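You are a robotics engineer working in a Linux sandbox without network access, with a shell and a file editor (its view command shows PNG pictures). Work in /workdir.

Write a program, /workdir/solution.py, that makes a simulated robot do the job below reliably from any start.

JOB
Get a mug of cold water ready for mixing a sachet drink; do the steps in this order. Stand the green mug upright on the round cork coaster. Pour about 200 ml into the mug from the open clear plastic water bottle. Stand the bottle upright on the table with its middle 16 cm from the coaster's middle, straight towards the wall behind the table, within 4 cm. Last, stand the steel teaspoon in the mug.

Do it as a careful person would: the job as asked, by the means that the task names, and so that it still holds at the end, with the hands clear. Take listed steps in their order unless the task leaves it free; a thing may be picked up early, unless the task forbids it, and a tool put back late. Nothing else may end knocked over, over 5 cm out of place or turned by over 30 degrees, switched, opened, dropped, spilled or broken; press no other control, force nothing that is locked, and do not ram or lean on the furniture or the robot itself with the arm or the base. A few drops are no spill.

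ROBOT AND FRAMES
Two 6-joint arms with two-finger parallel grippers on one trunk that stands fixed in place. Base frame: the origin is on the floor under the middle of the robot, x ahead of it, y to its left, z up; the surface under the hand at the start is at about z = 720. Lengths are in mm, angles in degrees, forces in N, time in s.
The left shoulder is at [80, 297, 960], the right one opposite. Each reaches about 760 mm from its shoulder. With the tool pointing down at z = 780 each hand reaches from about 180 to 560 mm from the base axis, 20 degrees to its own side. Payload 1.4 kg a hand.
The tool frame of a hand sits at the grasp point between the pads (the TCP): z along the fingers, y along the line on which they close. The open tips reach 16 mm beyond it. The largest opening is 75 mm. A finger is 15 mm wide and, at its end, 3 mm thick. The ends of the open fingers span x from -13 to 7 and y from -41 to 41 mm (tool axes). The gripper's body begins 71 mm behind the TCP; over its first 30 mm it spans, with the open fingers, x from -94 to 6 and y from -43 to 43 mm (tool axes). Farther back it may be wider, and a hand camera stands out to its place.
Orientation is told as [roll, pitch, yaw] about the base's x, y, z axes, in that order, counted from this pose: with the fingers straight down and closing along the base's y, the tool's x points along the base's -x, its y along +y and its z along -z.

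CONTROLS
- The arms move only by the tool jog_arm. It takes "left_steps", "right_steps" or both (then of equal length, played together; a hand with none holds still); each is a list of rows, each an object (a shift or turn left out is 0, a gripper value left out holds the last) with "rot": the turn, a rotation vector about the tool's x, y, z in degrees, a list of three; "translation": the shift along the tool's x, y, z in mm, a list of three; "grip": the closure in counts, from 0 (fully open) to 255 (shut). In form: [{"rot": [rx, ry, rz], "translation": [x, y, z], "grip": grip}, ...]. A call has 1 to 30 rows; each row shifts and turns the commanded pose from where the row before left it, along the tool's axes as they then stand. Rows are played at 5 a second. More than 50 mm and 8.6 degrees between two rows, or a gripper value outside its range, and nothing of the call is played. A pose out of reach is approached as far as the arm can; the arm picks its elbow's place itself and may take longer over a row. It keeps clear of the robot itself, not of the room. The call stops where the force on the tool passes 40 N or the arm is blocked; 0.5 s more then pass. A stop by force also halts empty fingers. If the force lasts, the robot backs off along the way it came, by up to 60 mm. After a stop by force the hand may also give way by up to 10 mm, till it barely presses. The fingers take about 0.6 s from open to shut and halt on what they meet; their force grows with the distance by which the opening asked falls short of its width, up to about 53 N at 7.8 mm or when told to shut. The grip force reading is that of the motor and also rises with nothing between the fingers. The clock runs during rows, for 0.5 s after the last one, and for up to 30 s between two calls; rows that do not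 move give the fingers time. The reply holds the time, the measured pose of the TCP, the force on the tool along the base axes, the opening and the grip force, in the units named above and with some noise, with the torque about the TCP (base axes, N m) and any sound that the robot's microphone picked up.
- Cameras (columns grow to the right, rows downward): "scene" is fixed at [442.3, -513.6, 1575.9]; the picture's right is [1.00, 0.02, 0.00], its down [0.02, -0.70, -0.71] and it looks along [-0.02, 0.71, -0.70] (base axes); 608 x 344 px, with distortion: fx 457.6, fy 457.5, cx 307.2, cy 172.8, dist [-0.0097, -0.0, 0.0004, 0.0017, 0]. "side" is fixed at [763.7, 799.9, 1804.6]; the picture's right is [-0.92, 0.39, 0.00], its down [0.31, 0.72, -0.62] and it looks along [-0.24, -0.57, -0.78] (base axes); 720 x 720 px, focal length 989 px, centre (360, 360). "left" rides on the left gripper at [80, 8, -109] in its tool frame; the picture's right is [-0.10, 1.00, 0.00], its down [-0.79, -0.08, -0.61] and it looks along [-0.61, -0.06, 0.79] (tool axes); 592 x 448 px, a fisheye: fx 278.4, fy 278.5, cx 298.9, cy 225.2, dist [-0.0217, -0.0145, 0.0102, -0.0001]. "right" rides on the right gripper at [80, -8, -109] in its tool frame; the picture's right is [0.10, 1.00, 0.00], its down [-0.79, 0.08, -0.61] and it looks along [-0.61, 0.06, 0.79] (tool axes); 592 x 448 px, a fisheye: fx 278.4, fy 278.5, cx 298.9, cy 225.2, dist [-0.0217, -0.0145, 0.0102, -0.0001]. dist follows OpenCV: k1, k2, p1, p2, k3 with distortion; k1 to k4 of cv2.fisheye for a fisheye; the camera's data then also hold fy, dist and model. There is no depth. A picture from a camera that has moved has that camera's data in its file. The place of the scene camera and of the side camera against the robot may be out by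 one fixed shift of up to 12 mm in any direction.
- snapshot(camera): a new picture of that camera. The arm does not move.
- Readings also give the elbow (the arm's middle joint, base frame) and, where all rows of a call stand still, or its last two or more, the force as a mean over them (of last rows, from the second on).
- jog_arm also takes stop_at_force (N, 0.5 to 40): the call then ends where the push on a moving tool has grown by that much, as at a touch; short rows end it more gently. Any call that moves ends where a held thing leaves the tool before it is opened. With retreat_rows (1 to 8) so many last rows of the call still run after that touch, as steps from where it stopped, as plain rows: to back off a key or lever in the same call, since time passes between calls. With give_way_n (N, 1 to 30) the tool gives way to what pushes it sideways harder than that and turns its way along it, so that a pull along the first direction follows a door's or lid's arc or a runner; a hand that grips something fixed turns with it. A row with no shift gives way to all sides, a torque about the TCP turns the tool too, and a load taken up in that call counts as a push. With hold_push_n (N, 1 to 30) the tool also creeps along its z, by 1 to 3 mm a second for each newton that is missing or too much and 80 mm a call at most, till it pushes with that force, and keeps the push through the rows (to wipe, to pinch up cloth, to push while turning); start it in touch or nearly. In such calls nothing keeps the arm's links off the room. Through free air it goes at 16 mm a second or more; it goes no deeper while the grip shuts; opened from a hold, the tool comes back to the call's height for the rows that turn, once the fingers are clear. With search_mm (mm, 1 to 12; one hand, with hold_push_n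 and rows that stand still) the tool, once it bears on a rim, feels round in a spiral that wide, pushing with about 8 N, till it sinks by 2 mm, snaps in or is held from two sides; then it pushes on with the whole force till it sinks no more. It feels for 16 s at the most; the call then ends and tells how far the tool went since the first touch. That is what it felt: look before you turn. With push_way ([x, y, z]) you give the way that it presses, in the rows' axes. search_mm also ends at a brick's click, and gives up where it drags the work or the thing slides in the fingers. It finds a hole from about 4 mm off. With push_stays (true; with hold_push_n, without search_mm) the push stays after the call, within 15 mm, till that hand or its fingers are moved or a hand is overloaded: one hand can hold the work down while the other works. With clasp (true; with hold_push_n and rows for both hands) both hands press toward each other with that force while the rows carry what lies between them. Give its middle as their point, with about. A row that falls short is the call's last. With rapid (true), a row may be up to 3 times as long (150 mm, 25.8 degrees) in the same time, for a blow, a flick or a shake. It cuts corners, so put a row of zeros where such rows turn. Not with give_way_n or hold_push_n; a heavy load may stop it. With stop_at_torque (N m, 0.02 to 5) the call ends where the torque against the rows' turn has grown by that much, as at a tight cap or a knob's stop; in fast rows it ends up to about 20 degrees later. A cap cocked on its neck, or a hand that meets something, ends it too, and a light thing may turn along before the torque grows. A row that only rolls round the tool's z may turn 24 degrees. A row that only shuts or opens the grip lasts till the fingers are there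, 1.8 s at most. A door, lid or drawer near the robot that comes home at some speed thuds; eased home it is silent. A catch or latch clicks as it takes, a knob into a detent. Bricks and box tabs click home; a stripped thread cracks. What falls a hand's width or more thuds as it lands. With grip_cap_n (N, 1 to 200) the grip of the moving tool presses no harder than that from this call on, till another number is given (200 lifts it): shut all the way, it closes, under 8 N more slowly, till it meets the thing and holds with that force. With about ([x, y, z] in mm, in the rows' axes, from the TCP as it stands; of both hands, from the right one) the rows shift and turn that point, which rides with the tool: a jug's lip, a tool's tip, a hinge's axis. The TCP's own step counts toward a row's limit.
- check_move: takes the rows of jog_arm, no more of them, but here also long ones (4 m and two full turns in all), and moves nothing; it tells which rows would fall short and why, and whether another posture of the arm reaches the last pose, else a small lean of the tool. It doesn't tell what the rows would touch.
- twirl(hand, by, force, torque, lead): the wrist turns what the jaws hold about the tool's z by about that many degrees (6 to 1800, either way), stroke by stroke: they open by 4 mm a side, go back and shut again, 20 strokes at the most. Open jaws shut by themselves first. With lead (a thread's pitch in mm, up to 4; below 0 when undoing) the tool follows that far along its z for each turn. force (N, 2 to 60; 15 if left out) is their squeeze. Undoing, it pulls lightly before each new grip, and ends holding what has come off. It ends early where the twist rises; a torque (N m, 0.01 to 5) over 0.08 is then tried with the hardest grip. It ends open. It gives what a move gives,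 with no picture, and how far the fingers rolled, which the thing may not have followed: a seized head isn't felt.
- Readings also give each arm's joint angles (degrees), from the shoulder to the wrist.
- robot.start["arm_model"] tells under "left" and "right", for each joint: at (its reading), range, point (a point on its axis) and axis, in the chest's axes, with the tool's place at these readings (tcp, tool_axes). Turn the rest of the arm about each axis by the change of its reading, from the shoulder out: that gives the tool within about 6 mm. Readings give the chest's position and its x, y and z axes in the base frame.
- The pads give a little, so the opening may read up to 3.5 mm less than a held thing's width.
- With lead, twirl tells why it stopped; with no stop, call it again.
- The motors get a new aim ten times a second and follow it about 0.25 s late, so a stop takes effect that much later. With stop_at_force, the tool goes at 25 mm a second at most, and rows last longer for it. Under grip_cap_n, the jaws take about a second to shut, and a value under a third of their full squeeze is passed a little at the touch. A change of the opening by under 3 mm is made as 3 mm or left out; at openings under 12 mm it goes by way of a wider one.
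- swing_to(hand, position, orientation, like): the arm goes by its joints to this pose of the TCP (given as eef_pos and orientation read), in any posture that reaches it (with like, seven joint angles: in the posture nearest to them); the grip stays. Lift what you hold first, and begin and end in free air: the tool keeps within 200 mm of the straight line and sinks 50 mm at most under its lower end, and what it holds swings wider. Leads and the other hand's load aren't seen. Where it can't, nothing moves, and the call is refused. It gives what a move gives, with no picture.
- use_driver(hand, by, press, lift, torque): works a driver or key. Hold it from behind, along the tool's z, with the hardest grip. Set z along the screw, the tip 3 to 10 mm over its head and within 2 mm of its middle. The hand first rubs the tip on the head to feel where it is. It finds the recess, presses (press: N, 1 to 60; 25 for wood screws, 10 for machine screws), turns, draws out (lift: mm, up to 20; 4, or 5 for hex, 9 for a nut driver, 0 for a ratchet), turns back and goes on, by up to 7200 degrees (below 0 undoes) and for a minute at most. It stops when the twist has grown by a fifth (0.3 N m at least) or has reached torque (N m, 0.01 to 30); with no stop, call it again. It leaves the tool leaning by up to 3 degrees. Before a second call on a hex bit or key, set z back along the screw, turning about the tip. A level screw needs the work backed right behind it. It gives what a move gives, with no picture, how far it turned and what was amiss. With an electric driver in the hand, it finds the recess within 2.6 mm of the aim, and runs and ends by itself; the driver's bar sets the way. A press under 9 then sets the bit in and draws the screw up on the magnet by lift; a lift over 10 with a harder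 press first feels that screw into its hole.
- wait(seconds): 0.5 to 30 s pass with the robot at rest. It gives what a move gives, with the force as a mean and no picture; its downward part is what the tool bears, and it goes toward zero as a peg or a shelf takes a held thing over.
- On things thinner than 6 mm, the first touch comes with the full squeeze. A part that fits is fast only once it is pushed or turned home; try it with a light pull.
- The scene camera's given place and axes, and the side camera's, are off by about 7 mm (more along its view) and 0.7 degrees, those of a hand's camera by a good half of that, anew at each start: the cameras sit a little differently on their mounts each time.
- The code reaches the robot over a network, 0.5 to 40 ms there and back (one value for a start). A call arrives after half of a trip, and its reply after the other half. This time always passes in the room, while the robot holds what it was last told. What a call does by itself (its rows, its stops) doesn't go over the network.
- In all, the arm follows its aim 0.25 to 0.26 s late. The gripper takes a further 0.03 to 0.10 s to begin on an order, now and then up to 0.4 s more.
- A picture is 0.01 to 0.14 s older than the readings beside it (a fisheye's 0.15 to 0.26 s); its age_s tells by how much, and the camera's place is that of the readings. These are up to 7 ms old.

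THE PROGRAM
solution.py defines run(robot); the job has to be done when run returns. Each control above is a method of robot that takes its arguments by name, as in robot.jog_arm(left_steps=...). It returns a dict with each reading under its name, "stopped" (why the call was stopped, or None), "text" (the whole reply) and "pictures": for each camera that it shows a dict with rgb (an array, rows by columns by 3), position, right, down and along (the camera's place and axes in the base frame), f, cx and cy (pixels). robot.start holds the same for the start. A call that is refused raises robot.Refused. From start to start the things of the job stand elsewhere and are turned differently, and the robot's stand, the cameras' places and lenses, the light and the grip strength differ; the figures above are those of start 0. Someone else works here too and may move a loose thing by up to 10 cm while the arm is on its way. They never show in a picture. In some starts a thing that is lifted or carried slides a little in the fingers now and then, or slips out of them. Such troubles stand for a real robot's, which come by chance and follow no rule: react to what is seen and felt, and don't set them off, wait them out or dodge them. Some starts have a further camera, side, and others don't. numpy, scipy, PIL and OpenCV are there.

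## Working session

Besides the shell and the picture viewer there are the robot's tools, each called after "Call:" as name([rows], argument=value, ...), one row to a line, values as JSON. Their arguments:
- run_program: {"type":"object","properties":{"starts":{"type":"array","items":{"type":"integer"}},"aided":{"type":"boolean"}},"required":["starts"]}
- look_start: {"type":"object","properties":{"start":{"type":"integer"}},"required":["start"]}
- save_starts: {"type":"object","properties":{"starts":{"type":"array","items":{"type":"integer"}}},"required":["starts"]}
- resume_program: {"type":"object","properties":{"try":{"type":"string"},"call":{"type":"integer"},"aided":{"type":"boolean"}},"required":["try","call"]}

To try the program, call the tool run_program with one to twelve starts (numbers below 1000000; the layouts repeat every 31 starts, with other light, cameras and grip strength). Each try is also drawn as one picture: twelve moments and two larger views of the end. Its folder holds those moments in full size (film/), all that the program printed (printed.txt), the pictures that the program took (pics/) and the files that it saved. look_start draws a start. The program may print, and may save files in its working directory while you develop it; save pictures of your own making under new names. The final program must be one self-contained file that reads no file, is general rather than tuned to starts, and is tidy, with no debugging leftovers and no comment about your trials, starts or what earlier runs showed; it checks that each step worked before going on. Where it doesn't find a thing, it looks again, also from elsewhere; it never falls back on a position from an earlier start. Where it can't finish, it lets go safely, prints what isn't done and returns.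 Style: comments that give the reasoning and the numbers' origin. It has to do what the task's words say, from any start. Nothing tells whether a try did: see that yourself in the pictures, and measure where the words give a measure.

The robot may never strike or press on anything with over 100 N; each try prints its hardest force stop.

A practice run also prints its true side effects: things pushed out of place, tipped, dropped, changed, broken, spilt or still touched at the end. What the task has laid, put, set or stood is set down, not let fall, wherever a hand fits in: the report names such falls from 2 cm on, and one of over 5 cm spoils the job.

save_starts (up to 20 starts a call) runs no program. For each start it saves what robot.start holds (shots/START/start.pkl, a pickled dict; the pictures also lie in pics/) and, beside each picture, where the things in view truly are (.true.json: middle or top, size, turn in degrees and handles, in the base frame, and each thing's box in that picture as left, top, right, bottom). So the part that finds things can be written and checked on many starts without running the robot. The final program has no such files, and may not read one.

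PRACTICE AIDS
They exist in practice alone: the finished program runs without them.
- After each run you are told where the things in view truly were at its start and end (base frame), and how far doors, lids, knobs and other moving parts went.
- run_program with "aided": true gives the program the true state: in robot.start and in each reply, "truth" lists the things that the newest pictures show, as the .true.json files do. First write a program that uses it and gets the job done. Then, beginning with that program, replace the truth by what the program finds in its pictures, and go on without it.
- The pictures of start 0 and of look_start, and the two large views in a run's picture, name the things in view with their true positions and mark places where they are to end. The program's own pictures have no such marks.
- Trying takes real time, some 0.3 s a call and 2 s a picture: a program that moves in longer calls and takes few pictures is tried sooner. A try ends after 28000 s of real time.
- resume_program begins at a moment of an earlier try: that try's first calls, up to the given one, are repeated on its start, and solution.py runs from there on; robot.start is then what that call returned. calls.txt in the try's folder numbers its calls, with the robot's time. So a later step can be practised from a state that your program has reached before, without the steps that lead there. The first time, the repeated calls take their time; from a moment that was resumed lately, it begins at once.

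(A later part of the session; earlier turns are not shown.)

```bash
cd /workdir/dev; ls; wc -l parts/*; cat parts/00_head* parts/10_kin* parts/20_cam*
```

```text
a1.py
a10.py
a2.py
a3.py
a4.py
a5.py
a6.py
a7.py
a8.py
a9.py
all.sh
b1.pkl
b1.py
b2.py
b3.py
b4.py
b5.py
ba.py
ba1.pkl
ba10.pkl
ba2.py
ba3.pkl
ba3.py
ba4.pkl
ba4.py
build.py
cache
cb.py
cb2.py
cb3.py
common.py
crop.py
dbg7.py
dbg8.py
design.py
design2.py
ed.py
ex1.py
f1.py
f2.py
f3.py
fitm.py
g1.py
g2.py
h1.py
h2.py
h3.py
hooks.py
kin.py
lab.py
log.txt
m1.txt
m2.txt
m3.txt
m5.py
m_left.png
m_scene.png
m_side.png
mk.sh
mk_calib.py
mkc.py
mkh.py
mkm.py
mks.py
mock.py
n1.py
o.png
o2.png
p1.py
p2.py
parts
parts_v1
parts_v2
parts_v3
parts_v4
q1.py
q2.py
q3.py
q4.py
q5.py
r1.py
rec.pkl
s1.py
s2.py
s3.py
t1.py
top1.py
top2.py
top3.py
top4.py
v1.py
v10.py
v11.py
v12.py
v13.py
v14.py
v15.py
v16.py
v17.py
v18.py
v19.py
v2.py
v20.py
v21.py
v3.py
v4.py
v5.py
v6.py
v7.py
v8.py
v9.py
w1.py
w2.py
w3.py
x1.py
x2.py
x3.py
x4.py
  111 parts/00_head.py
   60 parts/10_kin.py
   95 parts/20_cam.py
  167 parts/30_arm.py
  142 parts/40_calib.py
  266 parts/50_see.py
   26 parts/55_water.py
  109 parts/60_plan.py
  281 parts/70_hand.py
  311 parts/80_job.py
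 1568 total
"""Get a mug of cold water ready for a sachet drink.

Lengths are in mm, angles in degrees, volumes in ml. A pose is a 4 x 4 matrix in the
base frame; most helpers also take whole arrays of poses.
"""
import collections
import contextlib
import functools
import itertools

import cv2
import numpy as np
from scipy import ndimage, optimize
from scipy.spatial.distance import cdist
from scipy.spatial.transform import Rotation

TABLE_Z = 720.0
WATER = 200.0          # asked for
BOTTLE_OFFSET = 160.0  # asked for: from the coaster towards the wall, which is straight ahead


class Trouble(Exception):
    """A step cannot be done, or did not work."""


def require(condition, complaint):
    if not condition:
        raise Trouble(complaint)


# --------------------------------------------------------------------------- poses

def shift(x=0.0, y=0.0, z=0.0):
    xyz = np.stack(np.broadcast_arrays(x, y, z), -1)
    pose = np.tile(np.eye(4), xyz.shape[:-1] + (1, 1))
    pose[..., :3, 3] = xyz
    return pose


def turn(axis, degrees):
    angle = np.radians(degrees)
    i, j = {"x": (1, 2), "y": (2, 0), "z": (0, 1)}[axis]
    pose = np.tile(np.eye(4), np.shape(angle) + (1, 1))
    pose[..., i, i] = pose[..., j, j] = np.cos(angle)
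    pose[..., j, i] = np.sin(angle)
    pose[..., i, j] = -np.sin(angle)
    return pose


def make_pose(position, rotation):
    pose = shift(*position)
    pose[:3, :3] = rotation.as_matrix()
    return pose


def apply(pose, points):
    """The points (n x 3) as one pose, or each of many, carries them."""
    return np.asarray(points, float) @ np.swapaxes(pose[..., :3, :3], -1, -2) + pose[..., None, :3, 3]


def carried(pose, balls):
    """The balls (x, y, z, radius) as one pose, or each of many, carries them."""
    centres = apply(pose, balls[:, :3])
    return np.concatenate([centres, np.broadcast_to(balls[:, 3:], centres.shape[:-1] + (1,))], -1)


def turn_vector(pose):
    return Rotation.from_matrix(pose[..., :3, :3]).as_rotvec(degrees=True)


def straight(start, end, count=None):
    """Poses on the straight way from start (left out) to end; without a count, 10 mm or 3 degrees apart."""
    way = end[:3, 3] - start[:3, 3]
    spin = turn_vector(inv(start) @ end)
    count = count or int(max(norm(way) / 10, norm(spin) / 3)) + 1
    share = np.arange(1, count + 1)[:, None] / count
    poses = shift(*(start[:3, 3] + share * way).T)
    poses[:, :3, :3] = start[:3, :3] @ Rotation.from_rotvec(share * spin, degrees=True).as_matrix()
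    return poses


def norm(vectors):
    return np.linalg.norm(vectors, axis=-1)


def unit(vectors):
    return vectors / norm(vectors)[..., None]


def bearing(vector):
    return np.degrees(np.arctan2(vector[..., 1], vector[..., 0]))


def tilt_of(pose):
    return np.degrees(np.arccos(pose[2, 2].clip(-1, 1)))


def heading(degrees):
    angle = np.radians(degrees)
    return np.stack([np.cos(angle), np.sin(angle), 0 * angle], -1)


def grid(*ranges):
    """Every combination of the ranges, as one flat array for each."""
    return [axis.ravel().astype(float) for axis in np.meshgrid(*ranges, indexing="ij")]


inv = np.linalg.inv
UP = np.array([0.0, 0.0, 1.0])
DOWN = turn("y", 180)  # the tool at roll, pitch and yaw 0


# ---------------------------------------------------------------------- kinematics
# The lengths and limits are those of robot.start["arm_model"]. The right arm mirrors
# the left, so `side` (+1 left, -1 right) is all that tells them apart.

JOINTS = [0, 1, 3, 4, 5, 6]  # the third of the seven readings is not a real joint
LIMITS = np.array([[-148, 173], [-88, 118], [2, 175], [-88, 88], [2, 178], [-118, 118]], float)
UPPER_ARM, FOREARM, WRIST_DROP = 264.0, (245.0, 60.0), 74.0
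WRIST_TO_TCP = (44.0, 0.0, 166.3)
ELBOW_STRAIGHT = np.degrees(np.arctan2(FOREARM[1], FOREARM[0]))  # joint 3 at full stretch


def chain(side, q):
    """The frames of the six joints, then the tool's."""
    q = np.moveaxis(np.asarray(q, float), -1, 0)
    links = [shift(60, 300 * side, 960) @ turn("z", -side * q[0]),
             shift(x=20) @ turn("y", q[1]),
             shift(z=UPPER_ARM) @ turn("y", q[2] - 90),
             shift(FOREARM[0], 0, FOREARM[1]) @ turn("y", q[3] - 90),
             shift(z=-WRIST_DROP) @ turn("x", side * (q[4] - 90)),
             turn("z", side * q[5]),
             DOWN @ shift(*WRIST_TO_TCP)]
    return list(itertools.accumulate(links, np.matmul))


def forward(side, q):
    return chain(side, q)[-1]


def inverse(side, pose):
    """The joint angles for a tool pose, elbow up; NaN where it is out of reach."""
    wrist = (pose @ inv(shift(*WRIST_TO_TCP)))[..., :3, 3] - [60, 300 * side, 960]
    swivel = bearing(wrist)
    rest = turn("z", -swivel) @ pose @ DOWN  # = turn y, then x, then z
    pitch = np.arctan2(rest[..., 0, 2], rest[..., 2, 2])
    yaw = -np.degrees(np.arcsin(rest[..., 1, 2].clip(-1, 1)))
    roll = np.degrees(np.arctan2(rest[..., 1, 0], rest[..., 1, 1]))
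    out = norm(wrist[..., :2]) - 20 + WRIST_DROP * np.sin(pitch)
    up = wrist[..., 2] + WRIST_DROP * np.cos(pitch)
    a, b, c = UPPER_ARM, np.hypot(*FOREARM), np.hypot(out, up)
    with np.errstate(invalid="ignore"):
        elbow = 180 + ELBOW_STRAIGHT - np.degrees(np.arccos((a * a + b * b - c * c) / (2 * a * b)))
        shoulder = np.degrees(np.arctan2(out, up) - np.arccos((a * a + c * c - b * b) / (2 * a * c)))
    return np.stack([-side * swivel, shoulder, elbow, np.degrees(pitch) + 180 - shoulder - elbow,
                     90 + side * yaw, side * roll], -1)


def torques(side, q, masses):
    """What the masses, each (kg, index of its frame, place in that frame), put on each joint (N m)."""
    frames = chain(side, q)
    axes = [-side * frames[0][..., :3, 2]] + [frame[..., :3, 1] for frame in frames[1:4]]
    axes += [side * frames[4][..., :3, 0], side * frames[5][..., :3, 2]]
    total = np.zeros(np.shape(q))
    for mass, link, place in masses:
        centre = apply(frames[link], [place])[..., 0, :]
        for j in range(min(link, 5) + 1):
            moment = np.cross(centre - frames[j][..., :3, 3], [0, 0, -9.81e-3 * mass])
            total[..., j] += (moment * axes[j]).sum(-1)
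    return total


# ------------------------------------------------------------------------- cameras

LENS_RADIUS = 285    # pixels; the fisheye's picture fades out beyond
CAMERA_PITCH = 37.6  # between a hand's camera and its fingers

# A colour is told by log(R/G) and log(B/G), less those of the table's wood, which cancels
# a camera's cast. These are the factors of the two and a constant.
COLOURS = {"green": (-3.3, 0.0, -0.5), "cork": (5.0, 0.0, 0.0), "grey": (0.0, 4.0, -0.2),
           "yellow": (0.5, -1.0, 0.5), "blue": (-1.0, 1.0, -0.5)}


class View:
    """A picture of a hand's fisheye camera, and the posture that it was taken in."""

    def __init__(self, arm, picture):
        self.arm = arm
        self.joints, self.width = arm.bent_joints(), arm.width
        self.rgb = picture["rgb"]
        self.focal = np.array([picture["f"], picture["fy"]])
        self.centre = np.array([picture["cx"], picture["cy"]])
        self.dist = np.r_[np.asarray(picture["dist"])[::-1], 1.0]
        self.stains = {}
        self.place()

    def place(self):
        """Sets the poses of the tool and the camera by the arm's calibration."""
        self.tool = self.arm.forward(self.joints + self.arm.offsets)
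        self.pose = self.tool @ self.arm.mount
        self.eye = self.pose[:3, 3]

    def pixels(self, points):
        local = (np.asarray(points, float) - self.eye) @ self.pose[:3, :3]
        across = norm(local[..., :2]) + 1e-9
        angle = np.arctan2(across, local[..., 2])
        scale = angle * np.polyval(self.dist, angle ** 2) / across
        return local[..., :2] * scale[..., None] * self.focal + self.centre

    def own_rays(self, pixels):
        """The directions of the pixels in the camera's axes."""
        flat = (np.asarray(pixels, float) - self.centre) / self.focal
        angle = radius = norm(flat) + 1e-9
        for _ in range(5):
            angle = radius / np.polyval(self.dist, angle ** 2)
        return np.concatenate([flat * (np.sin(angle) / radius)[..., None], np.cos(angle)[..., None]], -1)

    def on_level(self, pixels, z):
        """Where the pixels' rays come down to height z."""
        rays = self.own_rays(pixels) @ self.pose[:3, :3].T
        return self.eye + rays * ((z - self.eye[2]) / np.minimum(rays[..., 2:], -1e-3))

    def sample(self, image, points):
        """A float image's values where the points (rows by columns by 3) lie in the picture; NaN outside it."""
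        return cv2.remap(image, self.pixels(points).astype(np.float32), None, cv2.INTER_LINEAR,
                         borderValue=[np.nan] * 4)

    def logs(self):
        return np.log(cv2.GaussianBlur(self.rgb.astype(np.float32), (0, 0), 0.6) + 4)

    def tints(self):
        """log(R/G) and log(B/G) of each pixel, which shadows and brightness leave alone."""
        return self.logs[..., ::2] - self.logs[..., 1:2]

    def detail(self):
        """The fine pattern in log(R), where blue print is dark."""
        fine, coarse = (cv2.GaussianBlur(self.logs[..., 0], (0, 0), sigma) for sigma in (0.8, 3))
        return fine - coarse + self.blind

    def blind(self):
        """NaN for the pixels outside the lens's circle or taken up by the hand, 0 for the others."""
        hand = np.zeros(self.rgb.shape[:2], np.uint8)
        fingers = finger_points(self.width)
        palm = np.column_stack(grid([-94, 7], np.linspace(-64, 64, 5), [-68, -120]))
        for part in (fingers[fingers[:, 1] > 0], fingers[fingers[:, 1] < 0], palm):
            cv2.fillConvexPoly(hand, cv2.convexHull(self.pixels(apply(self.tool, part)).astype(np.int32)), 1)
        rows, columns = np.indices(hand.shape)
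        outside = np.hypot(columns - self.centre[0], rows - self.centre[1]) > LENS_RADIUS
        return np.where(outside | ndimage.binary_dilation(hand, iterations=4), np.nan, 0).astype(np.float32)

    def stain(self, name, spread=0):
        """How strongly each pixel, or one within `spread` pixels of it, shows a stain, from 0 to 1."""
        if (name, spread) not in self.stains:
            if name == "ink":  # much less red than its surroundings
                value = 2.5 * (cv2.GaussianBlur(self.logs[..., 0], (0, 0), 5) - self.logs[..., 0])
            elif name == "outline":  # any change from pixel to pixel
                value = 5 * np.hypot(*np.gradient(self.logs, axis=(0, 1))).mean(2)
            else:
                value = (self.tints - self.arm.wood) @ COLOURS[name][:2] + COLOURS[name][2]
            disc = cv2.getStructuringElement(cv2.MORPH_ELLIPSE, (2 * spread + 1,) * 2)
            self.stains[name, spread] = cv2.dilate(value.clip(0, 1).astype(np.float32), disc) + self.blind
        return self.stains[name, spread]
```

```bash
cd /workdir/dev; cat parts/30_arm* parts/40_calib*
```

```text
# ---------------------------------------------------------------------------- arms
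# Three things part a commanded posture from the true one:
#   friction and load keep the motors short of their aim (seen in the readings);
#   links and gears bend under weight and have play (the same at every start);
#   each joint's zero is off by some degrees (found anew by `calibrate`).
# The constants were fitted to camera poses recovered from pictures in many postures.

LINK_MASSES = [(1.5, 1, (0, 0, 132)), (1.0, 2, (122, 0, 30)), (0.45, 3, (0, 0, -37)),
               (0.35, 4, (0, 0, -20)), (0.6, 5, (0, 0, -80))]
BENDING = np.array([0.0, 0.05, 0.05, 0.38, 1.1, 0.0])          # degrees per N m of the arm's weight
LOAD_BENDING = np.array([0.0, 0.05, 0.05, 0.4, 0.6, 0.6])      # degrees per N m of a load
PLAY = np.array([0.10, 0.03, 0.03, 0.03, 0.03, 0.04])          # degrees, against the last motion
FRICTION = np.array([0.14, 0.55, 0.45, 0.30, 0.25, 0.26])      # degrees that a motor trails by
SOFTNESS = np.array([0.72, 0.72, 0.72, 5.7, 5.7, 5.7])         # degrees that a motor yields per N m
OPENING = 75.0


class Arm:
    """One arm, steered in true poses."""

    def __init__(self, robot, name):
        self.robot, self.name = robot, name
        self.side = 1 if name == "left" else -1
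        self.reply = robot.start
        self.offsets = np.zeros(6)
        self.base = np.eye(4)      # how the arm truly sits on the trunk
        self.motion = np.zeros(6)  # the way each joint last went, -1 to 1
        self.trim = np.zeros(6)    # what the aim still needed beyond the model
        self.held = None           # the thing in the fingers
        self.in_hand = np.eye(4)   # its pose in the tool's frame
        self.borne = 0.0           # the share of its weight that the arm bears
        self.jaws = None           # how the fingers take it
        self.retreat = None        # how the tool backs off from it; None once it has
        self.setbacks = 0          # since it was taken
        self.label = None          # follows a held bottle's slides
        self.aim = self.read_pose()
        picture = robot.start["pictures"][name]
        axes = Rotation.from_matrix(np.column_stack([picture[key] for key in ("right", "down", "along")]))
        self.mount = inv(self.aim) @ make_pose(picture["position"], axes)

    def read(self, key):
        return np.asarray(self.reply[f"{self.name}_{key}"], float)

    def read_pose(self):
        angles = Rotation.from_euler("xyz", self.read("orientation"), degrees=True)
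        return make_pose(self.read("eef_pos"), angles) @ DOWN

    @property
    def load(self):
        if self.held is None:
            return []
        return [(self.borne * self.held.mass, 6, apply(self.in_hand, [self.held.middle])[0])]

    def held_balls(self):
        return () if self.held is None else carried(self.in_hand, self.held.balls)

    def bending(self, q):
        return (BENDING * torques(self.side, q, LINK_MASSES)
                + LOAD_BENDING * torques(self.side, q, self.load))

    def bent_joints(self):
        q = self.read("joint angles")[JOINTS]
        return q + self.bending(q) - PLAY * self.motion

    def forward(self, q):
        return self.base @ forward(self.side, q)

    def inverse(self, pose):
        return inverse(self.side, inv(self.base) @ pose)

    @property
    def joints(self):
        return self.bent_joints() + self.offsets

    @property
    def pose(self):
        return self.forward(self.joints)

    @property
    def width(self):
        return float(self.read("grip_width"))

    def holds(self):
        return self.jaws.narrowest < self.width < self.jaws.widest

    def call(self, rows, **options):
        try:
            self.reply = self.robot.jog_arm(**{f"{self.name}_steps": rows}, **options)
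            stopped = self.reply["stopped"] or ("out of reach" in self.reply["text"] and "out of reach")
        except self.robot.Refused as refusal:
            stopped = refusal
        lost = self.held is not None and not self.holds()
        if stopped:  # some rows were dropped, so the aim has to be told from the readings
            q = self.read("joint angles")[JOINTS]
            self.aim = forward(self.side, q - SOFTNESS * torques(self.side, q, [] if lost else self.load))
            self.trim = np.zeros(6)
        require(not lost, f"the {self.name} hand has lost its hold")
        require(not stopped, f"the {self.name} arm was stopped: {stopped}")

    def move(self, path, speed=150.0, within=None):
        """Goes through closely spaced postures at about `speed` mm/s, and settles if told how closely."""
        require((slack(self, path) > -9).all(), f"the {self.name} arm cannot reach that far")
        path = np.vstack([self.joints, path])
        poses = self.forward(path)
        # A degree counts as 5 mm, which keeps turning as far inside a row's limit as shifting.
        steps = np.maximum(norm(np.diff(poses[:, :3, 3], axis=0)),
                           5 * norm(turn_vector(inv(poses[:-1]) @ poses[1:])))
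        along = np.r_[0, np.cumsum(steps + 1e-6)]
        count = int(along[-1] / (speed / 5) * 1.25) + 1
        marks = np.linspace(0, 1, count + 1)
        marks -= 0.25 * np.sin(2 * np.pi * marks) / (2 * np.pi)  # eases in and out
        postures = np.column_stack([np.interp(marks * along[-1], along, q) for q in path.T])
        for first in range(1, count + 1, 30):
            self.call([self.row_to(postures[i], postures[i] - postures[i - 1])
                       for i in range(first, min(first + 30, count + 1))])
        if within:
            self.settle(path[-1], within)

    def row_to(self, q, change):
        """The row that brings the true joints to q, with all that is known of the arm allowed for."""
        self.motion = (self.motion + change / 0.15).clip(-1, 1)
        aim = forward(self.side, q - self.offsets - self.bending(q) + self.trim
                      + (FRICTION + PLAY) * self.motion - SOFTNESS * torques(self.side, q, self.load))
        step = inv(self.aim) @ aim
        # What is beyond a row's limit of 50 mm and 8.6 degrees is left to the next row.
        way, spin = np.array([step[:3, 3], turn_vector(step)]) / max(1, norm(step[:3, 3]) / 49, norm(turn_vector(step)) / 8.4)
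        self.aim = self.aim @ make_pose(way, Rotation.from_rotvec(spin, degrees=True))
        return {"translation": way.tolist(), "rot": spin.tolist()}

    def settle(self, q, within=1.5):
        """Nudges the aim until the readings put the tool within so many mm of posture q."""
        goal = self.forward(q)
        for _ in range(5):
            miss = inv(goal) @ self.pose
            if max(norm(miss[:3, 3]), 3 * norm(turn_vector(miss))) < within:
                return
            error = q - self.joints
            self.trim = (self.trim + (0.7 * error).clip(-2, 2)).clip(-5, 5)
            self.call([self.row_to(q, 0 * error)])

    def bear(self, share, q):
        """Takes over or hands back the held thing's weight, with the aim kept on posture q."""
        rows = []
        for self.borne in np.linspace(self.borne, share, 4)[1:]:
            self.trim = 0.5 * self.trim
            rows.append(self.row_to(q, 0 * q))
        self.call(rows)

    def line(self, pose):
        """The postures of the straight way from here to a pose."""
        return self.inverse(straight(self.pose, pose))

    def swing(self, q):
        """The postures from here to q with all joints turning evenly."""
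        return np.linspace(self.joints, q, int(abs(q - self.joints).max() / 2) + 2)[1:]

    def grip(self, width, force=200):
        self.call([{"grip": int(round(255 * (1 - width / OPENING)))}], grip_cap_n=force)

    def wait(self, seconds):
        self.reply = self.robot.wait(seconds=seconds)

    def look(self):
        self.wait(0.5)  # a fisheye's picture is up to 0.26 s old, so the arm first comes to rest
        return View(self, self.robot.snapshot(camera=self.name)["pictures"][self.name])


# --------------------------------------------------------------------- calibration
# The survey postures turn every joint widely (which is what tells the joints' zeros
# apart), show the whole work area many times over, and keep the fingers 8 cm above a
# standing bottle. PARK is out of the other arm's way.

PARK = np.array([-30, -20, 100, 70, 90, 0], float)
SURVEY = np.array([[-36, 0, 93, 69, 72, -44], [-29, 10, 61, 77, 74, -59], [-33, 30, 60, 73, 47, -75],
                   [-7, 34, 21, 79, 54, -72], [48, 13, 103, 8, 113, -52], [10, -10, 130, 7, 63, -106],
                   [75, 3, 65, 79, 122, -50], [49, 17, 76, 78, 119, 77], [24, -26, 137, 20, 123, 107],
                   [-23, -2, 98, 74, 65, 6], PARK], float)
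AT_WORK = np.array([20, 40, 75, 65, 90, 0], float)  # the hand pointing down, just over the table
FINGERTIPS = np.array([[5.5, -39.3, 16.0], [5.5, 39.3, 16.0]])  # their corners nearest the camera


def find_hand(views):
    """What all of an arm's pictures share: the mask of the clear field, and the fingertips' pixels."""
    # The dark hand stays put while the bright room moves behind it.
    bright = np.percentile([view.rgb.max(2) for view in views], 65, axis=0).astype(np.float32)
    tips, limits = [], []
    for u, v in views[0].pixels(apply(views[0].tool, FINGERTIPS)).astype(int):
        window = cv2.resize(bright[v - 35:v + 45, u - 35:u + 35], None, fx=4, fy=4, interpolation=cv2.INTER_CUBIC)
        limits.append((np.percentile(window, 3) + np.median(window)) / 2)
        parts, _ = ndimage.label(window < limits[-1])
        rows, columns = np.nonzero(parts == np.bincount(parts[-1], minlength=2)[1:].argmax() + 1)
        tips.append([u - 35.4 + columns[rows < rows.min() + 6].mean() / 4, v - 35.5 + rows.min() / 4])
    dark = ndimage.binary_opening(bright < 1.1 * max(limits), iterations=1)
    parts, _ = ndimage.label(dark)
    hand = ndimage.binary_fill_holes(parts == np.bincount(parts[-40:, 250:350].ravel(), minlength=2)[1:].argmax() + 1)
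    rows, columns = np.indices(bright.shape)
    lens = np.hypot(columns - views[0].centre[0], rows - views[0].centre[1]) < LENS_RADIUS
    return lens & ~ndimage.binary_dilation(hand, iterations=4), np.array(tips)


def match_views(views):
    """Spots seen in two views: both views' indices and both rays, in the cameras' axes."""
    sift = cv2.SIFT_create(contrastThreshold=0.008, enable_precise_upscale=True)  # wood grain is faint
    spots = []
    for view in views:
        keys, looks = sift.detectAndCompute(cv2.cvtColor(view.rgb, cv2.COLOR_RGB2GRAY),
                                            view.arm.field.astype(np.uint8))
        spots.append((view.own_rays([key.pt for key in keys]), np.sqrt(looks / looks.sum(1, keepdims=True))))
    found = []
    for i, j in itertools.combinations(range(len(views)), 2):
        distance = np.sqrt((2 - 2 * spots[i][1] @ spots[j][1].T).clip(0))
        partner = distance.argmin(1)
        best, second = np.partition(distance, 1, axis=1)[:, :2].T
        sure = (distance.argmin(0)[partner] == np.arange(len(partner))) & (best < 0.75 * second)
        a, b = spots[i][0][sure], spots[j][0][partner[sure]]
        if len(a) < 12:
            continue
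        _, agree = cv2.findEssentialMat(a[:, :2] / a[:, 2:], b[:, :2] / b[:, 2:], np.eye(3),
                                        cv2.USAC_ACCURATE, 0.999, 0.004)
        if agree is not None and agree.sum() >= 12:
            keep = np.flatnonzero(agree)[:120]  # no one pair shall outvote the others
            found.append((np.full(len(keep), i), np.full(len(keep), j), a[keep], b[keep]))
    if len(found) < len(views):
        raise Trouble("the survey pictures have too little in common to calibrate the arms")
    return [np.concatenate(column) for column in zip(*found)]


def calibrate(arms, views):
    """Finds the joints' zeros, the arms' seats and the cameras' mounts that make all views agree.

    The two rays of a matched spot must meet, most of them on the table top, and the
    fingertips must appear where they are.
    """
    groups = [[i for i, view in enumerate(views) if view.arm is arm] for arm in arms]
    tip_rays = []
    for arm, group in zip(arms, groups):
        arm.field, tips = find_hand([views[i] for i in group])
        tip_rays.append(views[group[0]].own_rays(tips))
    first, second, first_rays, second_rays = match_views(views)
    joints = np.array([view.joints for view in views])
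    given_mounts = [arm.mount for arm in arms]
    count = len(first)

    def parts(k, x):
        """An arm's 17 unknowns as its joints' zeros, its camera's mount and its seat."""
        shoulder = shift(60, 300 * arms[k].side, 960)
        return (x[:6], shift(*x[6:9]) @ given_mounts[k] @ make_pose((0, 0, 0), Rotation.from_rotvec(x[9:12], degrees=True)),
                shift(*x[12:15]) @ shoulder @ turn("x", x[15]) @ turn("y", x[16]) @ inv(shoulder))

    def errors(x):
        """How far the rays miss each other, the table top and the fingertips (pixels); the hands' drift (mm)."""
        poses, tips, drifts = np.zeros((len(views), 4, 4)), [], []
        for k, (arm, own) in enumerate(zip(arms, x.reshape(2, -1))):
            offsets, mount, base = parts(k, own)
            poses[groups[k]] = base @ forward(arm.side, joints[groups[k]] + offsets) @ mount
            tips.append((unit(apply(inv(mount), FINGERTIPS)) - tip_rays[k])[:, :2].ravel())
            drifts.append((base @ forward(arm.side, AT_WORK + offsets) - forward(arm.side, AT_WORK))[:3, 3])
        a = np.einsum("nij,nj->ni", poses[first, :3, :3], first_rays)
        b = np.einsum("nij,nj->ni", poses[second, :3, :3], second_rays)
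        span = poses[first, :3, 3] - poses[second, :3, 3]
        apart = (np.cross(a, b) * span).sum(1) / np.hypot(norm(np.cross(a, span)), norm(np.cross(b, span)))
        a_down, b_down = np.maximum(-a[:, 2], 0.05), np.maximum(-b[:, 2], 0.05)
        a_far, b_far = (poses[first, 2, 3] - TABLE_Z) / a_down, (poses[second, 2, 3] - TABLE_Z) / b_down
        gap = (span + a * a_far[:, None] - b * b_far[:, None])[:, :2]
        off_table = (gap * unit(span[:, :2])).sum(1) / np.hypot(a_far / a_down, b_far / b_down)
        return np.concatenate([views[0].focal[0] * np.concatenate([apart, off_table, *tips]), *drifts])

    # How far each unknown may be expected to be out. The pictures cannot tell where the
    # whole scene lies; that comes from the hands being within about 7 mm of their readings.
    spread = np.tile([0.5, 0.5, 0.8, 4, 3, 3, 5, 5, 5, 0.3, 0.3, 0.3, 30, 30, 30, 0.5, 0.5], 2)
    x = np.zeros(len(spread))
    # The tolerance shrinks, so that false matches and spots off the table drop out.
    for step, tolerance in enumerate([40, 20, 10, 5, 3, 2, 3, 2, 1.5, 1, 1, 0.7, 0.7, 0.7]):
        error = errors(x)
        slopes = np.column_stack([(errors(x + 1e-4 * d) - error) / 1e-4 for d in np.eye(len(x))])
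        weights = 0.2 / (1 + (error / tolerance) ** 2) ** 2
        weights[count:2 * count] *= step >= 6
        weights[-14:-6] = 6 / (1 + (error[-14:-6] / max(tolerance, 4)) ** 2)
        weights[-6:] = 7 ** -2.0
        x -= np.linalg.solve((slopes.T * weights) @ slopes + np.diag(spread ** -2.0),
                             slopes.T @ (weights * error) + x / spread ** 2)
    left_over = np.median(abs(errors(x)[:count]))
    print(f"calibrated on {count} matches, {left_over:.2f} px left over")
    if left_over > 1.0:
        raise Trouble("the survey pictures do not agree with the arms' model")
    for k, (arm, own) in enumerate(zip(arms, x.reshape(2, -1))):
        arm.offsets, arm.mount, arm.base = parts(k, own)
    for view in views:
        view.place()


def survey(arms):
    """Lifts both arms clear, photographs the table from all survey postures, and calibrates."""
    for arm in arms:
        # Straight up first, in case the hand starts low; tipping it keeps joint 4 in range.
        pose = arm.pose
        if pose[2, 3] < 1000:
            raised = shift(*pose[:2, 3], 1030) @ turn("y", -15) @ DOWN
            arm.move(arm.line(raised))
        arm.move(arm.swing(PARK))
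    views = []
    for arm in arms:
        for posture in SURVEY:
            arm.move(arm.swing(posture))
            views.append(arm.look())
    calibrate(arms, views)
    return views
```

```bash
cd /workdir/dev; cat parts/50_see*
```

```text
# -------------------------------------------------------------------------- things
# A thing is found by trying poses for it and seeing how well its marks then fall on the
# pictures. Marks are (stain, points, the way into the stain, two ways out of it).

FINE = 2.5     # the narrowest gap over which a contrast is taken
CLOSE = 330.0  # within this distance a pixel is about a millimetre wide
BLEED = {"green": 1.5}  # the pixels by which a bright background eats into a dark stain


def hoop(radius, z, half_span=180, count=16):
    """Points on a level circle, evenly to both sides of +x."""
    return radius * heading(np.linspace(-half_span, half_span, 2 * count + 1)[1::2]) + z * UP


def edge(stain, points, outward):
    """Marks for where a stain ends."""
    return stain, *np.broadcast_arrays(points, -outward, outward, outward)


def stripe(stain, points, across):
    """Marks for a thin line of a stain."""
    return stain, *np.broadcast_arrays(points, 0, 2 * across, -2 * across)


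def border(stain, points, outward):
    """Marks for a thin line of a stain that may go on to one side."""
    return stain, *np.broadcast_arrays(points, 0, 2 * outward, 2 * outward)


def flanks(radius, heights):
    """Points and normals on both sides of a round thing seen from +x; a near eye grazes it at about 80 degrees."""
    angles, z = grid([-80, 80], heights)
    return np.resize(radius, (len(z), 1)) * heading(angles) + np.outer(z, UP), heading(angles)


class Thing:
    """One of the job's things. Its frame has z up and its origin where it stands.

    facing: marks that look the same from all sides, given for an eye towards +x
    fixed: marks that turn with the thing
    below: what takes the place of `facing` for an eye under the thing's top
    above: further marks of that kind that show only from above
    solids: upright cylinders (x, radius, height) that cover it where it stands
    clear: the clarity from which it counts as seen
    balls, corners: balls (x, y, z, radius) and points that cover it in a hand
    """

    def __init__(self, name, mass, solids, balls, corners, facing, fixed=(), below=(), above=(), clear=0.3):
        self.name, self.mass, self.clear = name, mass, clear
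        self.solids = np.array(solids, float)
        self.facing, self.fixed, self.below, self.above = facing, fixed, below or facing, above
        self.balls = np.vstack([balls, np.pad(np.concatenate(corners), ((0, 0), (0, 1)))])
        self.middle = [0, 0, 0.4 * self.solids[0, 2]]
        self.pose = None

    @property
    def place(self):
        return self.pose[:3, 3]

    def contrasts(self, view, poses, gap, turned=True):
        """For each pose, each mark's contrast over `gap` mm to both sides; NaN where it is not in sight.

        A gap wider than the finest also widens thin lines, so that a coarse search does not step over them.
        """
        eye = np.einsum("nji,nj->ni", poses[:, :3, :3], view.eye - poses[:, :3, 3])
        distance = np.median(norm(eye - self.middle))
        facing = poses @ turn("z", bearing(eye))
        steepness = np.median(unit(eye - self.solids[0, 2] * UP)[:, 2])
        groups = [(self.below if steepness < 0 else self.facing, facing),
                  (self.above if steepness > 0.4 else (), facing), (self.fixed if turned else (), poses)]
        found, pixel = [], distance / view.focal[0]
        for marks, frames in groups:
            for stain, points, *ways in marks:
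                spread = 0 if ways[0].any() else int(min((gap - FINE) / pixel, 12))
                points = points + ways[0] * BLEED.get(stain, 0) * pixel
                inside, *outside = (view.sample(view.stain(stain, spread), apply(frames, points + gap * way))
                                    for way in ways)
                found.append(inside - np.maximum(*outside))
        return np.concatenate(found, 1)

    def ranked(self, views, poses, gap, turned=True):
        """The poses, those that suit the views best first."""
        scores = sum(np.nansum(self.contrasts(view, poses, gap, turned), 1) for view in views)
        return poses[np.argsort(-scores, kind="stable")]

    def clarity(self, views, pose):
        """The marks' mean contrast in the best sixth of the views; a view counts as showing half of them at least."""
        found = [self.contrasts(view, pose[None], 3.5) for view in views]
        means = sorted(np.nansum(marks) / max(np.isfinite(marks).sum(), marks.size / 2) for marks in found)
        return np.mean(means[-len(views) // 6:])

    def search(self, views, xs, ys, level):
        """The best upright pose over this grid, and its clarity.

        From close by, a tall thing's size tells its distance, so its height is left free
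        too: that takes up the few millimetres by which the hand's own height is out.
        """
        poses = shift(*grid(xs, ys, [level]))
        nearest = min(norm(poses[:, :3, 3].mean(0) + self.middle - view.eye) for view in views)
        rises = [0, -1, 1] if nearest < CLOSE and self.solids[0, 2] > 50 and len(views) == 1 else [0]

        def nudges(step):
            x, y, z, yaw = step * np.array(grid([0, -1, 1], [0, -1, 1], rises, [0, -1, 1] if self.fixed else [0]))
            return shift(x, y, z) @ turn("z", yaw)

        poses = self.ranked(views, (poses[:, None] @ shift(z=5.0 * np.array(rises))).reshape(-1, 4, 4), 6.0, False)
        if self.fixed:
            poses = self.ranked(views, (poses[:60, None] @ turn("z", np.arange(0, 360, 4))).reshape(-1, 4, 4), 5.0)
        pose = self.ranked(views, (poses[:40 // len(views) + 4, None] @ nudges(2.5)).reshape(-1, 4, 4), 3.5)[0]
        for step in (2.0, 1.0, 0.5):
            for _ in range(8):
                last, pose = pose, self.ranked(views, pose @ nudges(step), FINE + 0.75 * (step - 0.5))[0]
                if np.array_equal(last, pose):
                    break
        return pose, self.clarity(views, pose)


# The sizes below were measured on pictures of the things.

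MUG_HEIGHT, MUG_BORE, MUG_FLOOR = 95.0, 35.0, 5.0  # the bore is a radius
COASTER_HEIGHT = 6.0
BOTTLE_HEIGHT, BOTTLE_WIDTH = 213.0, 64.0


def make_mug():
    ear = np.array([[50, 0, 79], [62, 0, 75], [70, 0, 63], [71, 0, 50], [67, 0, 36], [59, 0, 23], [50, 0, 16]], float)
    round_ear = [side * way for side in (1, -1) for way in (5 * unit(ear - [42, 0, 50]), 6.5 * heading(90))]
    return Thing("mug", 0.34, [(0, 39, 95), (58, 19, 85)],
                 [(0, 0, 48, 39), (58, 0, 35, 19), (58, 0, 65, 19)], [hoop(39, 0, count=10), hoop(39, 95, count=10)],
                 facing=[edge("green", *flanks(39.3, np.arange(12, 90, 10))),
                         edge("green", hoop(38, 95.3, 70, 10), unit(hoop(-0.7, 1, 70, 10))),
                         edge("green", hoop(38, 1.5, 60, 6), unit(hoop(1, -1, 60, 6)))],
                 fixed=[edge("green", ear + way, unit(way)) for way in round_ear],
                 above=[edge("grey", hoop(38, 95, count=18), hoop(1, 0, count=18))])


def make_coaster():
    return Thing("coaster", 0.01, [(0, 50, 6)], [(0, 0, 3, 3)], [hoop(50, 0)],
                 facing=[edge("cork", hoop(50, 4, count=24), hoop(1, 0, count=24))], clear=0.18)


def make_bottle():
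    # The label (65 to 113 mm) has a navy line along both edges; the neck has a yellow ring.
    # From above, the label and the foot show grey against the table. From below, the grey
    # wall is behind it, and only the outline tells its sides.
    heights = np.r_[20:112:10, 140:186:7.5]
    sides, outward = flanks(np.interp(heights, [135, 190], [32, 12]), heights)
    return Thing("bottle", 0.4, [(0, 32, 145), (0, 24, 175), (0, 16, 213)],
                 [(0, 0, z, 32) for z in (32, 55, 80, 105, 128)] + [(0, 0, 155, 24), (0, 0, 178, 16), (0, 0, 199, 16)],
                 [hoop(31, 0, count=10), hoop(13, 213, count=6)],
                 facing=[stripe("yellow", hoop(15, 201, 80, 6), UP), stripe("ink", hoop(32, 112.5, 55, 4), UP),
                         border("ink", hoop(32, 66.5, 55, 8), -UP), border("blue", hoop(32, 66.5, 55, 4), -UP),
                         edge("grey", *flanks(31, np.r_[5:30:6, 68:112:5])),
                         edge("grey", hoop(28, 1, 85, 8), unit(hoop(1, -0.7, 85, 8)))],
                 below=[border("yellow", hoop(15, 201, 80, 12), UP), stripe("ink", hoop(32, 112.5, 65, 12), 0.7 * UP),
                        border("ink", hoop(32, 66.5, 65, 4), -UP), border("blue", hoop(32, 66.5, 65, 8), -UP),
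                        stripe("outline", sides, outward)])


def make_spoon():
    # The origin is under the bowl's middle. The handle falls from the neck to the table.
    bowl = hoop(1, 0)
    handle = np.column_stack([np.linspace(-32, -112, 17), np.zeros(17), np.linspace(12, -1, 17).clip(1.5)])
    return Thing("spoon", 0.02, [(0, 22, 14), (-45, 22, 13), (-92, 25, 6)],
                 [(0, 0, 10, 10), (-40, 0, 10, 4)], [hoop(1, 10, count=8) * [23, 15, 1], [(-117, 0, 1)]],
                 facing=[edge("grey", hoop(17, 9, count=8), hoop(1, 0, count=8))],
                 fixed=[edge("grey", bowl * [22, 14, 0] + 10 * UP, bowl), stripe("grey", handle, 1.3 * heading(90)),
                        edge("grey", np.tile([-117, 0, 1.5], (2, 1)), heading(180))], clear=0.55)


def handle_shows(views, mug):
    """Whether the spoon's handle stands out of the mug, as a thin grey line in a third of the views.

    It leans on the rim by 15 to 35 degrees and ends 40 mm higher. Seen from underneath it mirrors the wood.
    """
    way, lean, z = np.meshgrid(np.arange(0, 360, 4), np.radians(np.arange(15, 36, 3)), np.arange(8, 40, 3))
    points = mug.place + heading(way) * (33 + z * np.tan(lean))[..., None] + (MUG_HEIGHT + z)[..., None] * UP
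    scores = []
    for view in views:
        thin = cv2.morphologyEx(np.nan_to_num(view.stain("grey")), cv2.MORPH_TOPHAT, np.ones((9, 9)))
        cv2.fillConvexPoly(thin, view.pixels(mug.place + hoop(44, MUG_HEIGHT)).astype(np.int32), 0)  # so is the rim
        along = view.sample(cv2.dilate(thin, np.ones((3, 3))), points.reshape(-1, z.shape[-1], 3))
        scores.append(np.median(np.nan_to_num(along), 1))
    print("  handle", np.sort(scores, 0)[-len(views) // 3].max().round(2))  #DBG
    return np.sort(scores, 0)[-len(views) // 3].max() > 0.35  # an empty mug gives 0.2 at most, a spoon 0.5 or more


class Label:
    """The print on the held bottle, which shows how that has slid since the fingers closed on it.

    A slide is (x, z, tip, spin): the bottle shifts and tips between the pads, and spins about its own axis.
    """

    def __init__(self, view, in_hand):
        facing = bearing((inv(in_hand) @ view.arm.mount)[:3, 3])
        around, z = grid(facing + np.arange(-50, 51, 2.5), np.arange(64, 115, 1.2))
        self.points = (view.width / 2 + 1) * heading(around) + np.outer(z, UP)  # squeezed; the pads give 1 mm each
        self.pivot = shift(*apply(in_hand, self.points).mean(0))  # tipping about it hardly moves the print
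        self.taken, self.slide = in_hand, np.zeros(4)
        self.first = self.prints(view, self.slide[None])[0]

    def in_hand(self, x, z, tip, spin=0.0):
        return self.pivot @ shift(x, 0, z) @ turn("y", tip) @ inv(self.pivot) @ self.taken @ turn("z", spin)

    def prints(self, view, slides):
        """What the view shows on the label after each slide, less light and shade, as a unit vector."""
        points = apply(view.tool @ self.in_hand(*slides.T), self.points)
        return unit(np.nan_to_num(view.sample(view.detail, points)) + 1e-9)

    def follow(self, view):
        """Finds the slide after which the print looks as it did at first; tells how alike it looks, up to 1."""
        # The label's edges tell the shift along the bottle whatever its spin, so that is sought first.
        for ranges in [(np.arange(-15, 25, 1.5), np.arange(-12, 17, 4), np.arange(-32, 33, 8), [0]),
                       ([0, -0.7, 0.7], [0, -3, 3], [0, -6, 6], np.arange(-30, 31, 2.5))]:
            slides = self.slide + np.column_stack(grid(*ranges))
            self.slide = slides[(self.prints(view, slides) @ self.first).argmax()]
        simplex = self.slide + np.vstack([np.zeros(4), np.diag([0.6, 2, 4, 2])])
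        fit = optimize.minimize(lambda slide: -self.prints(view, slide[None])[0] @ self.first, self.slide,
                                method="Nelder-Mead", options={"initial_simplex": simplex, "xatol": 0.1})
        self.slide = fit.x
        return -fit.fun


# ----------------------------------------------------------------------- the table

WORK_AREA = np.column_stack(grid(np.arange(330, 700, 10), np.arange(-350, 350, 10), [TABLE_Z]))[None]


def learn_wood(arm, views):
    """Takes the table's tints as this arm's camera sees them."""
    arm.wood = np.nanmedian([view.sample(view.tints + view.blind[..., None], WORK_AREA)
                             for view in views if view.arm is arm], (0, 1, 2))


def wood_share(views, points):
    """The share of the views that show wood at each of the points (rows by columns by 3).

    In log(B/G), grey things are 0.4 over the wood and a yellow cap 0.8 under it. Steel
    mirrors the wood's tints, but is darker than the arms' shadows are.
    """
    votes = []
    for view in views:
        light, blueness = view.logs[..., 1] + view.blind, view.tints[..., 1] - view.arm.wood[1]
        wood = (light > np.nanmedian(view.sample(light, WORK_AREA)) - 0.5) & (blueness > -0.4) & (blueness < 0.18)
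        votes.append(view.sample(wood + view.blind, points))
    return np.nansum(votes, 0) / np.isfinite(votes).sum(0).clip(1)


def find_clutter(views, known):
    """Upright cylinders (x, y, radius, top) round all that stands within reach, but for the known ones."""
    step = 5
    points = np.stack(np.meshgrid(np.arange(180, 890, step), np.arange(-600, 600, step), [TABLE_Z], indexing="ij"), -1)[:, :, 0]
    patches, _ = ndimage.label(wood_share(views, points) < 0.33)
    depth = step * ndimage.distance_transform_edt((patches > 0) & ~np.isin(patches, patches[0]))  # the first row is floor
    found = []
    while depth.max() > 9:  # the widest circle that fits into what is left of the patches
        place, radius = points.reshape(-1, 3)[depth.argmax()], depth.max()
        depth[norm(points - place) < radius + 15] = 0
        if (norm(known[:, :2] - place[:2]) > known[:, 2] + 5).all():
            # It ends where wood shows behind it, or else is taken as half again as tall as it is wide.
            heights = np.linspace(0, 3 * radius, 16)
            free = wood_share(views, place + heights[None, :, None] * UP)[0] > 0.5
            found.append((*place[:2], radius + 8, TABLE_Z + heights[free].min(initial=3 * radius)))
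    return np.reshape(found, (-1, 4))
```

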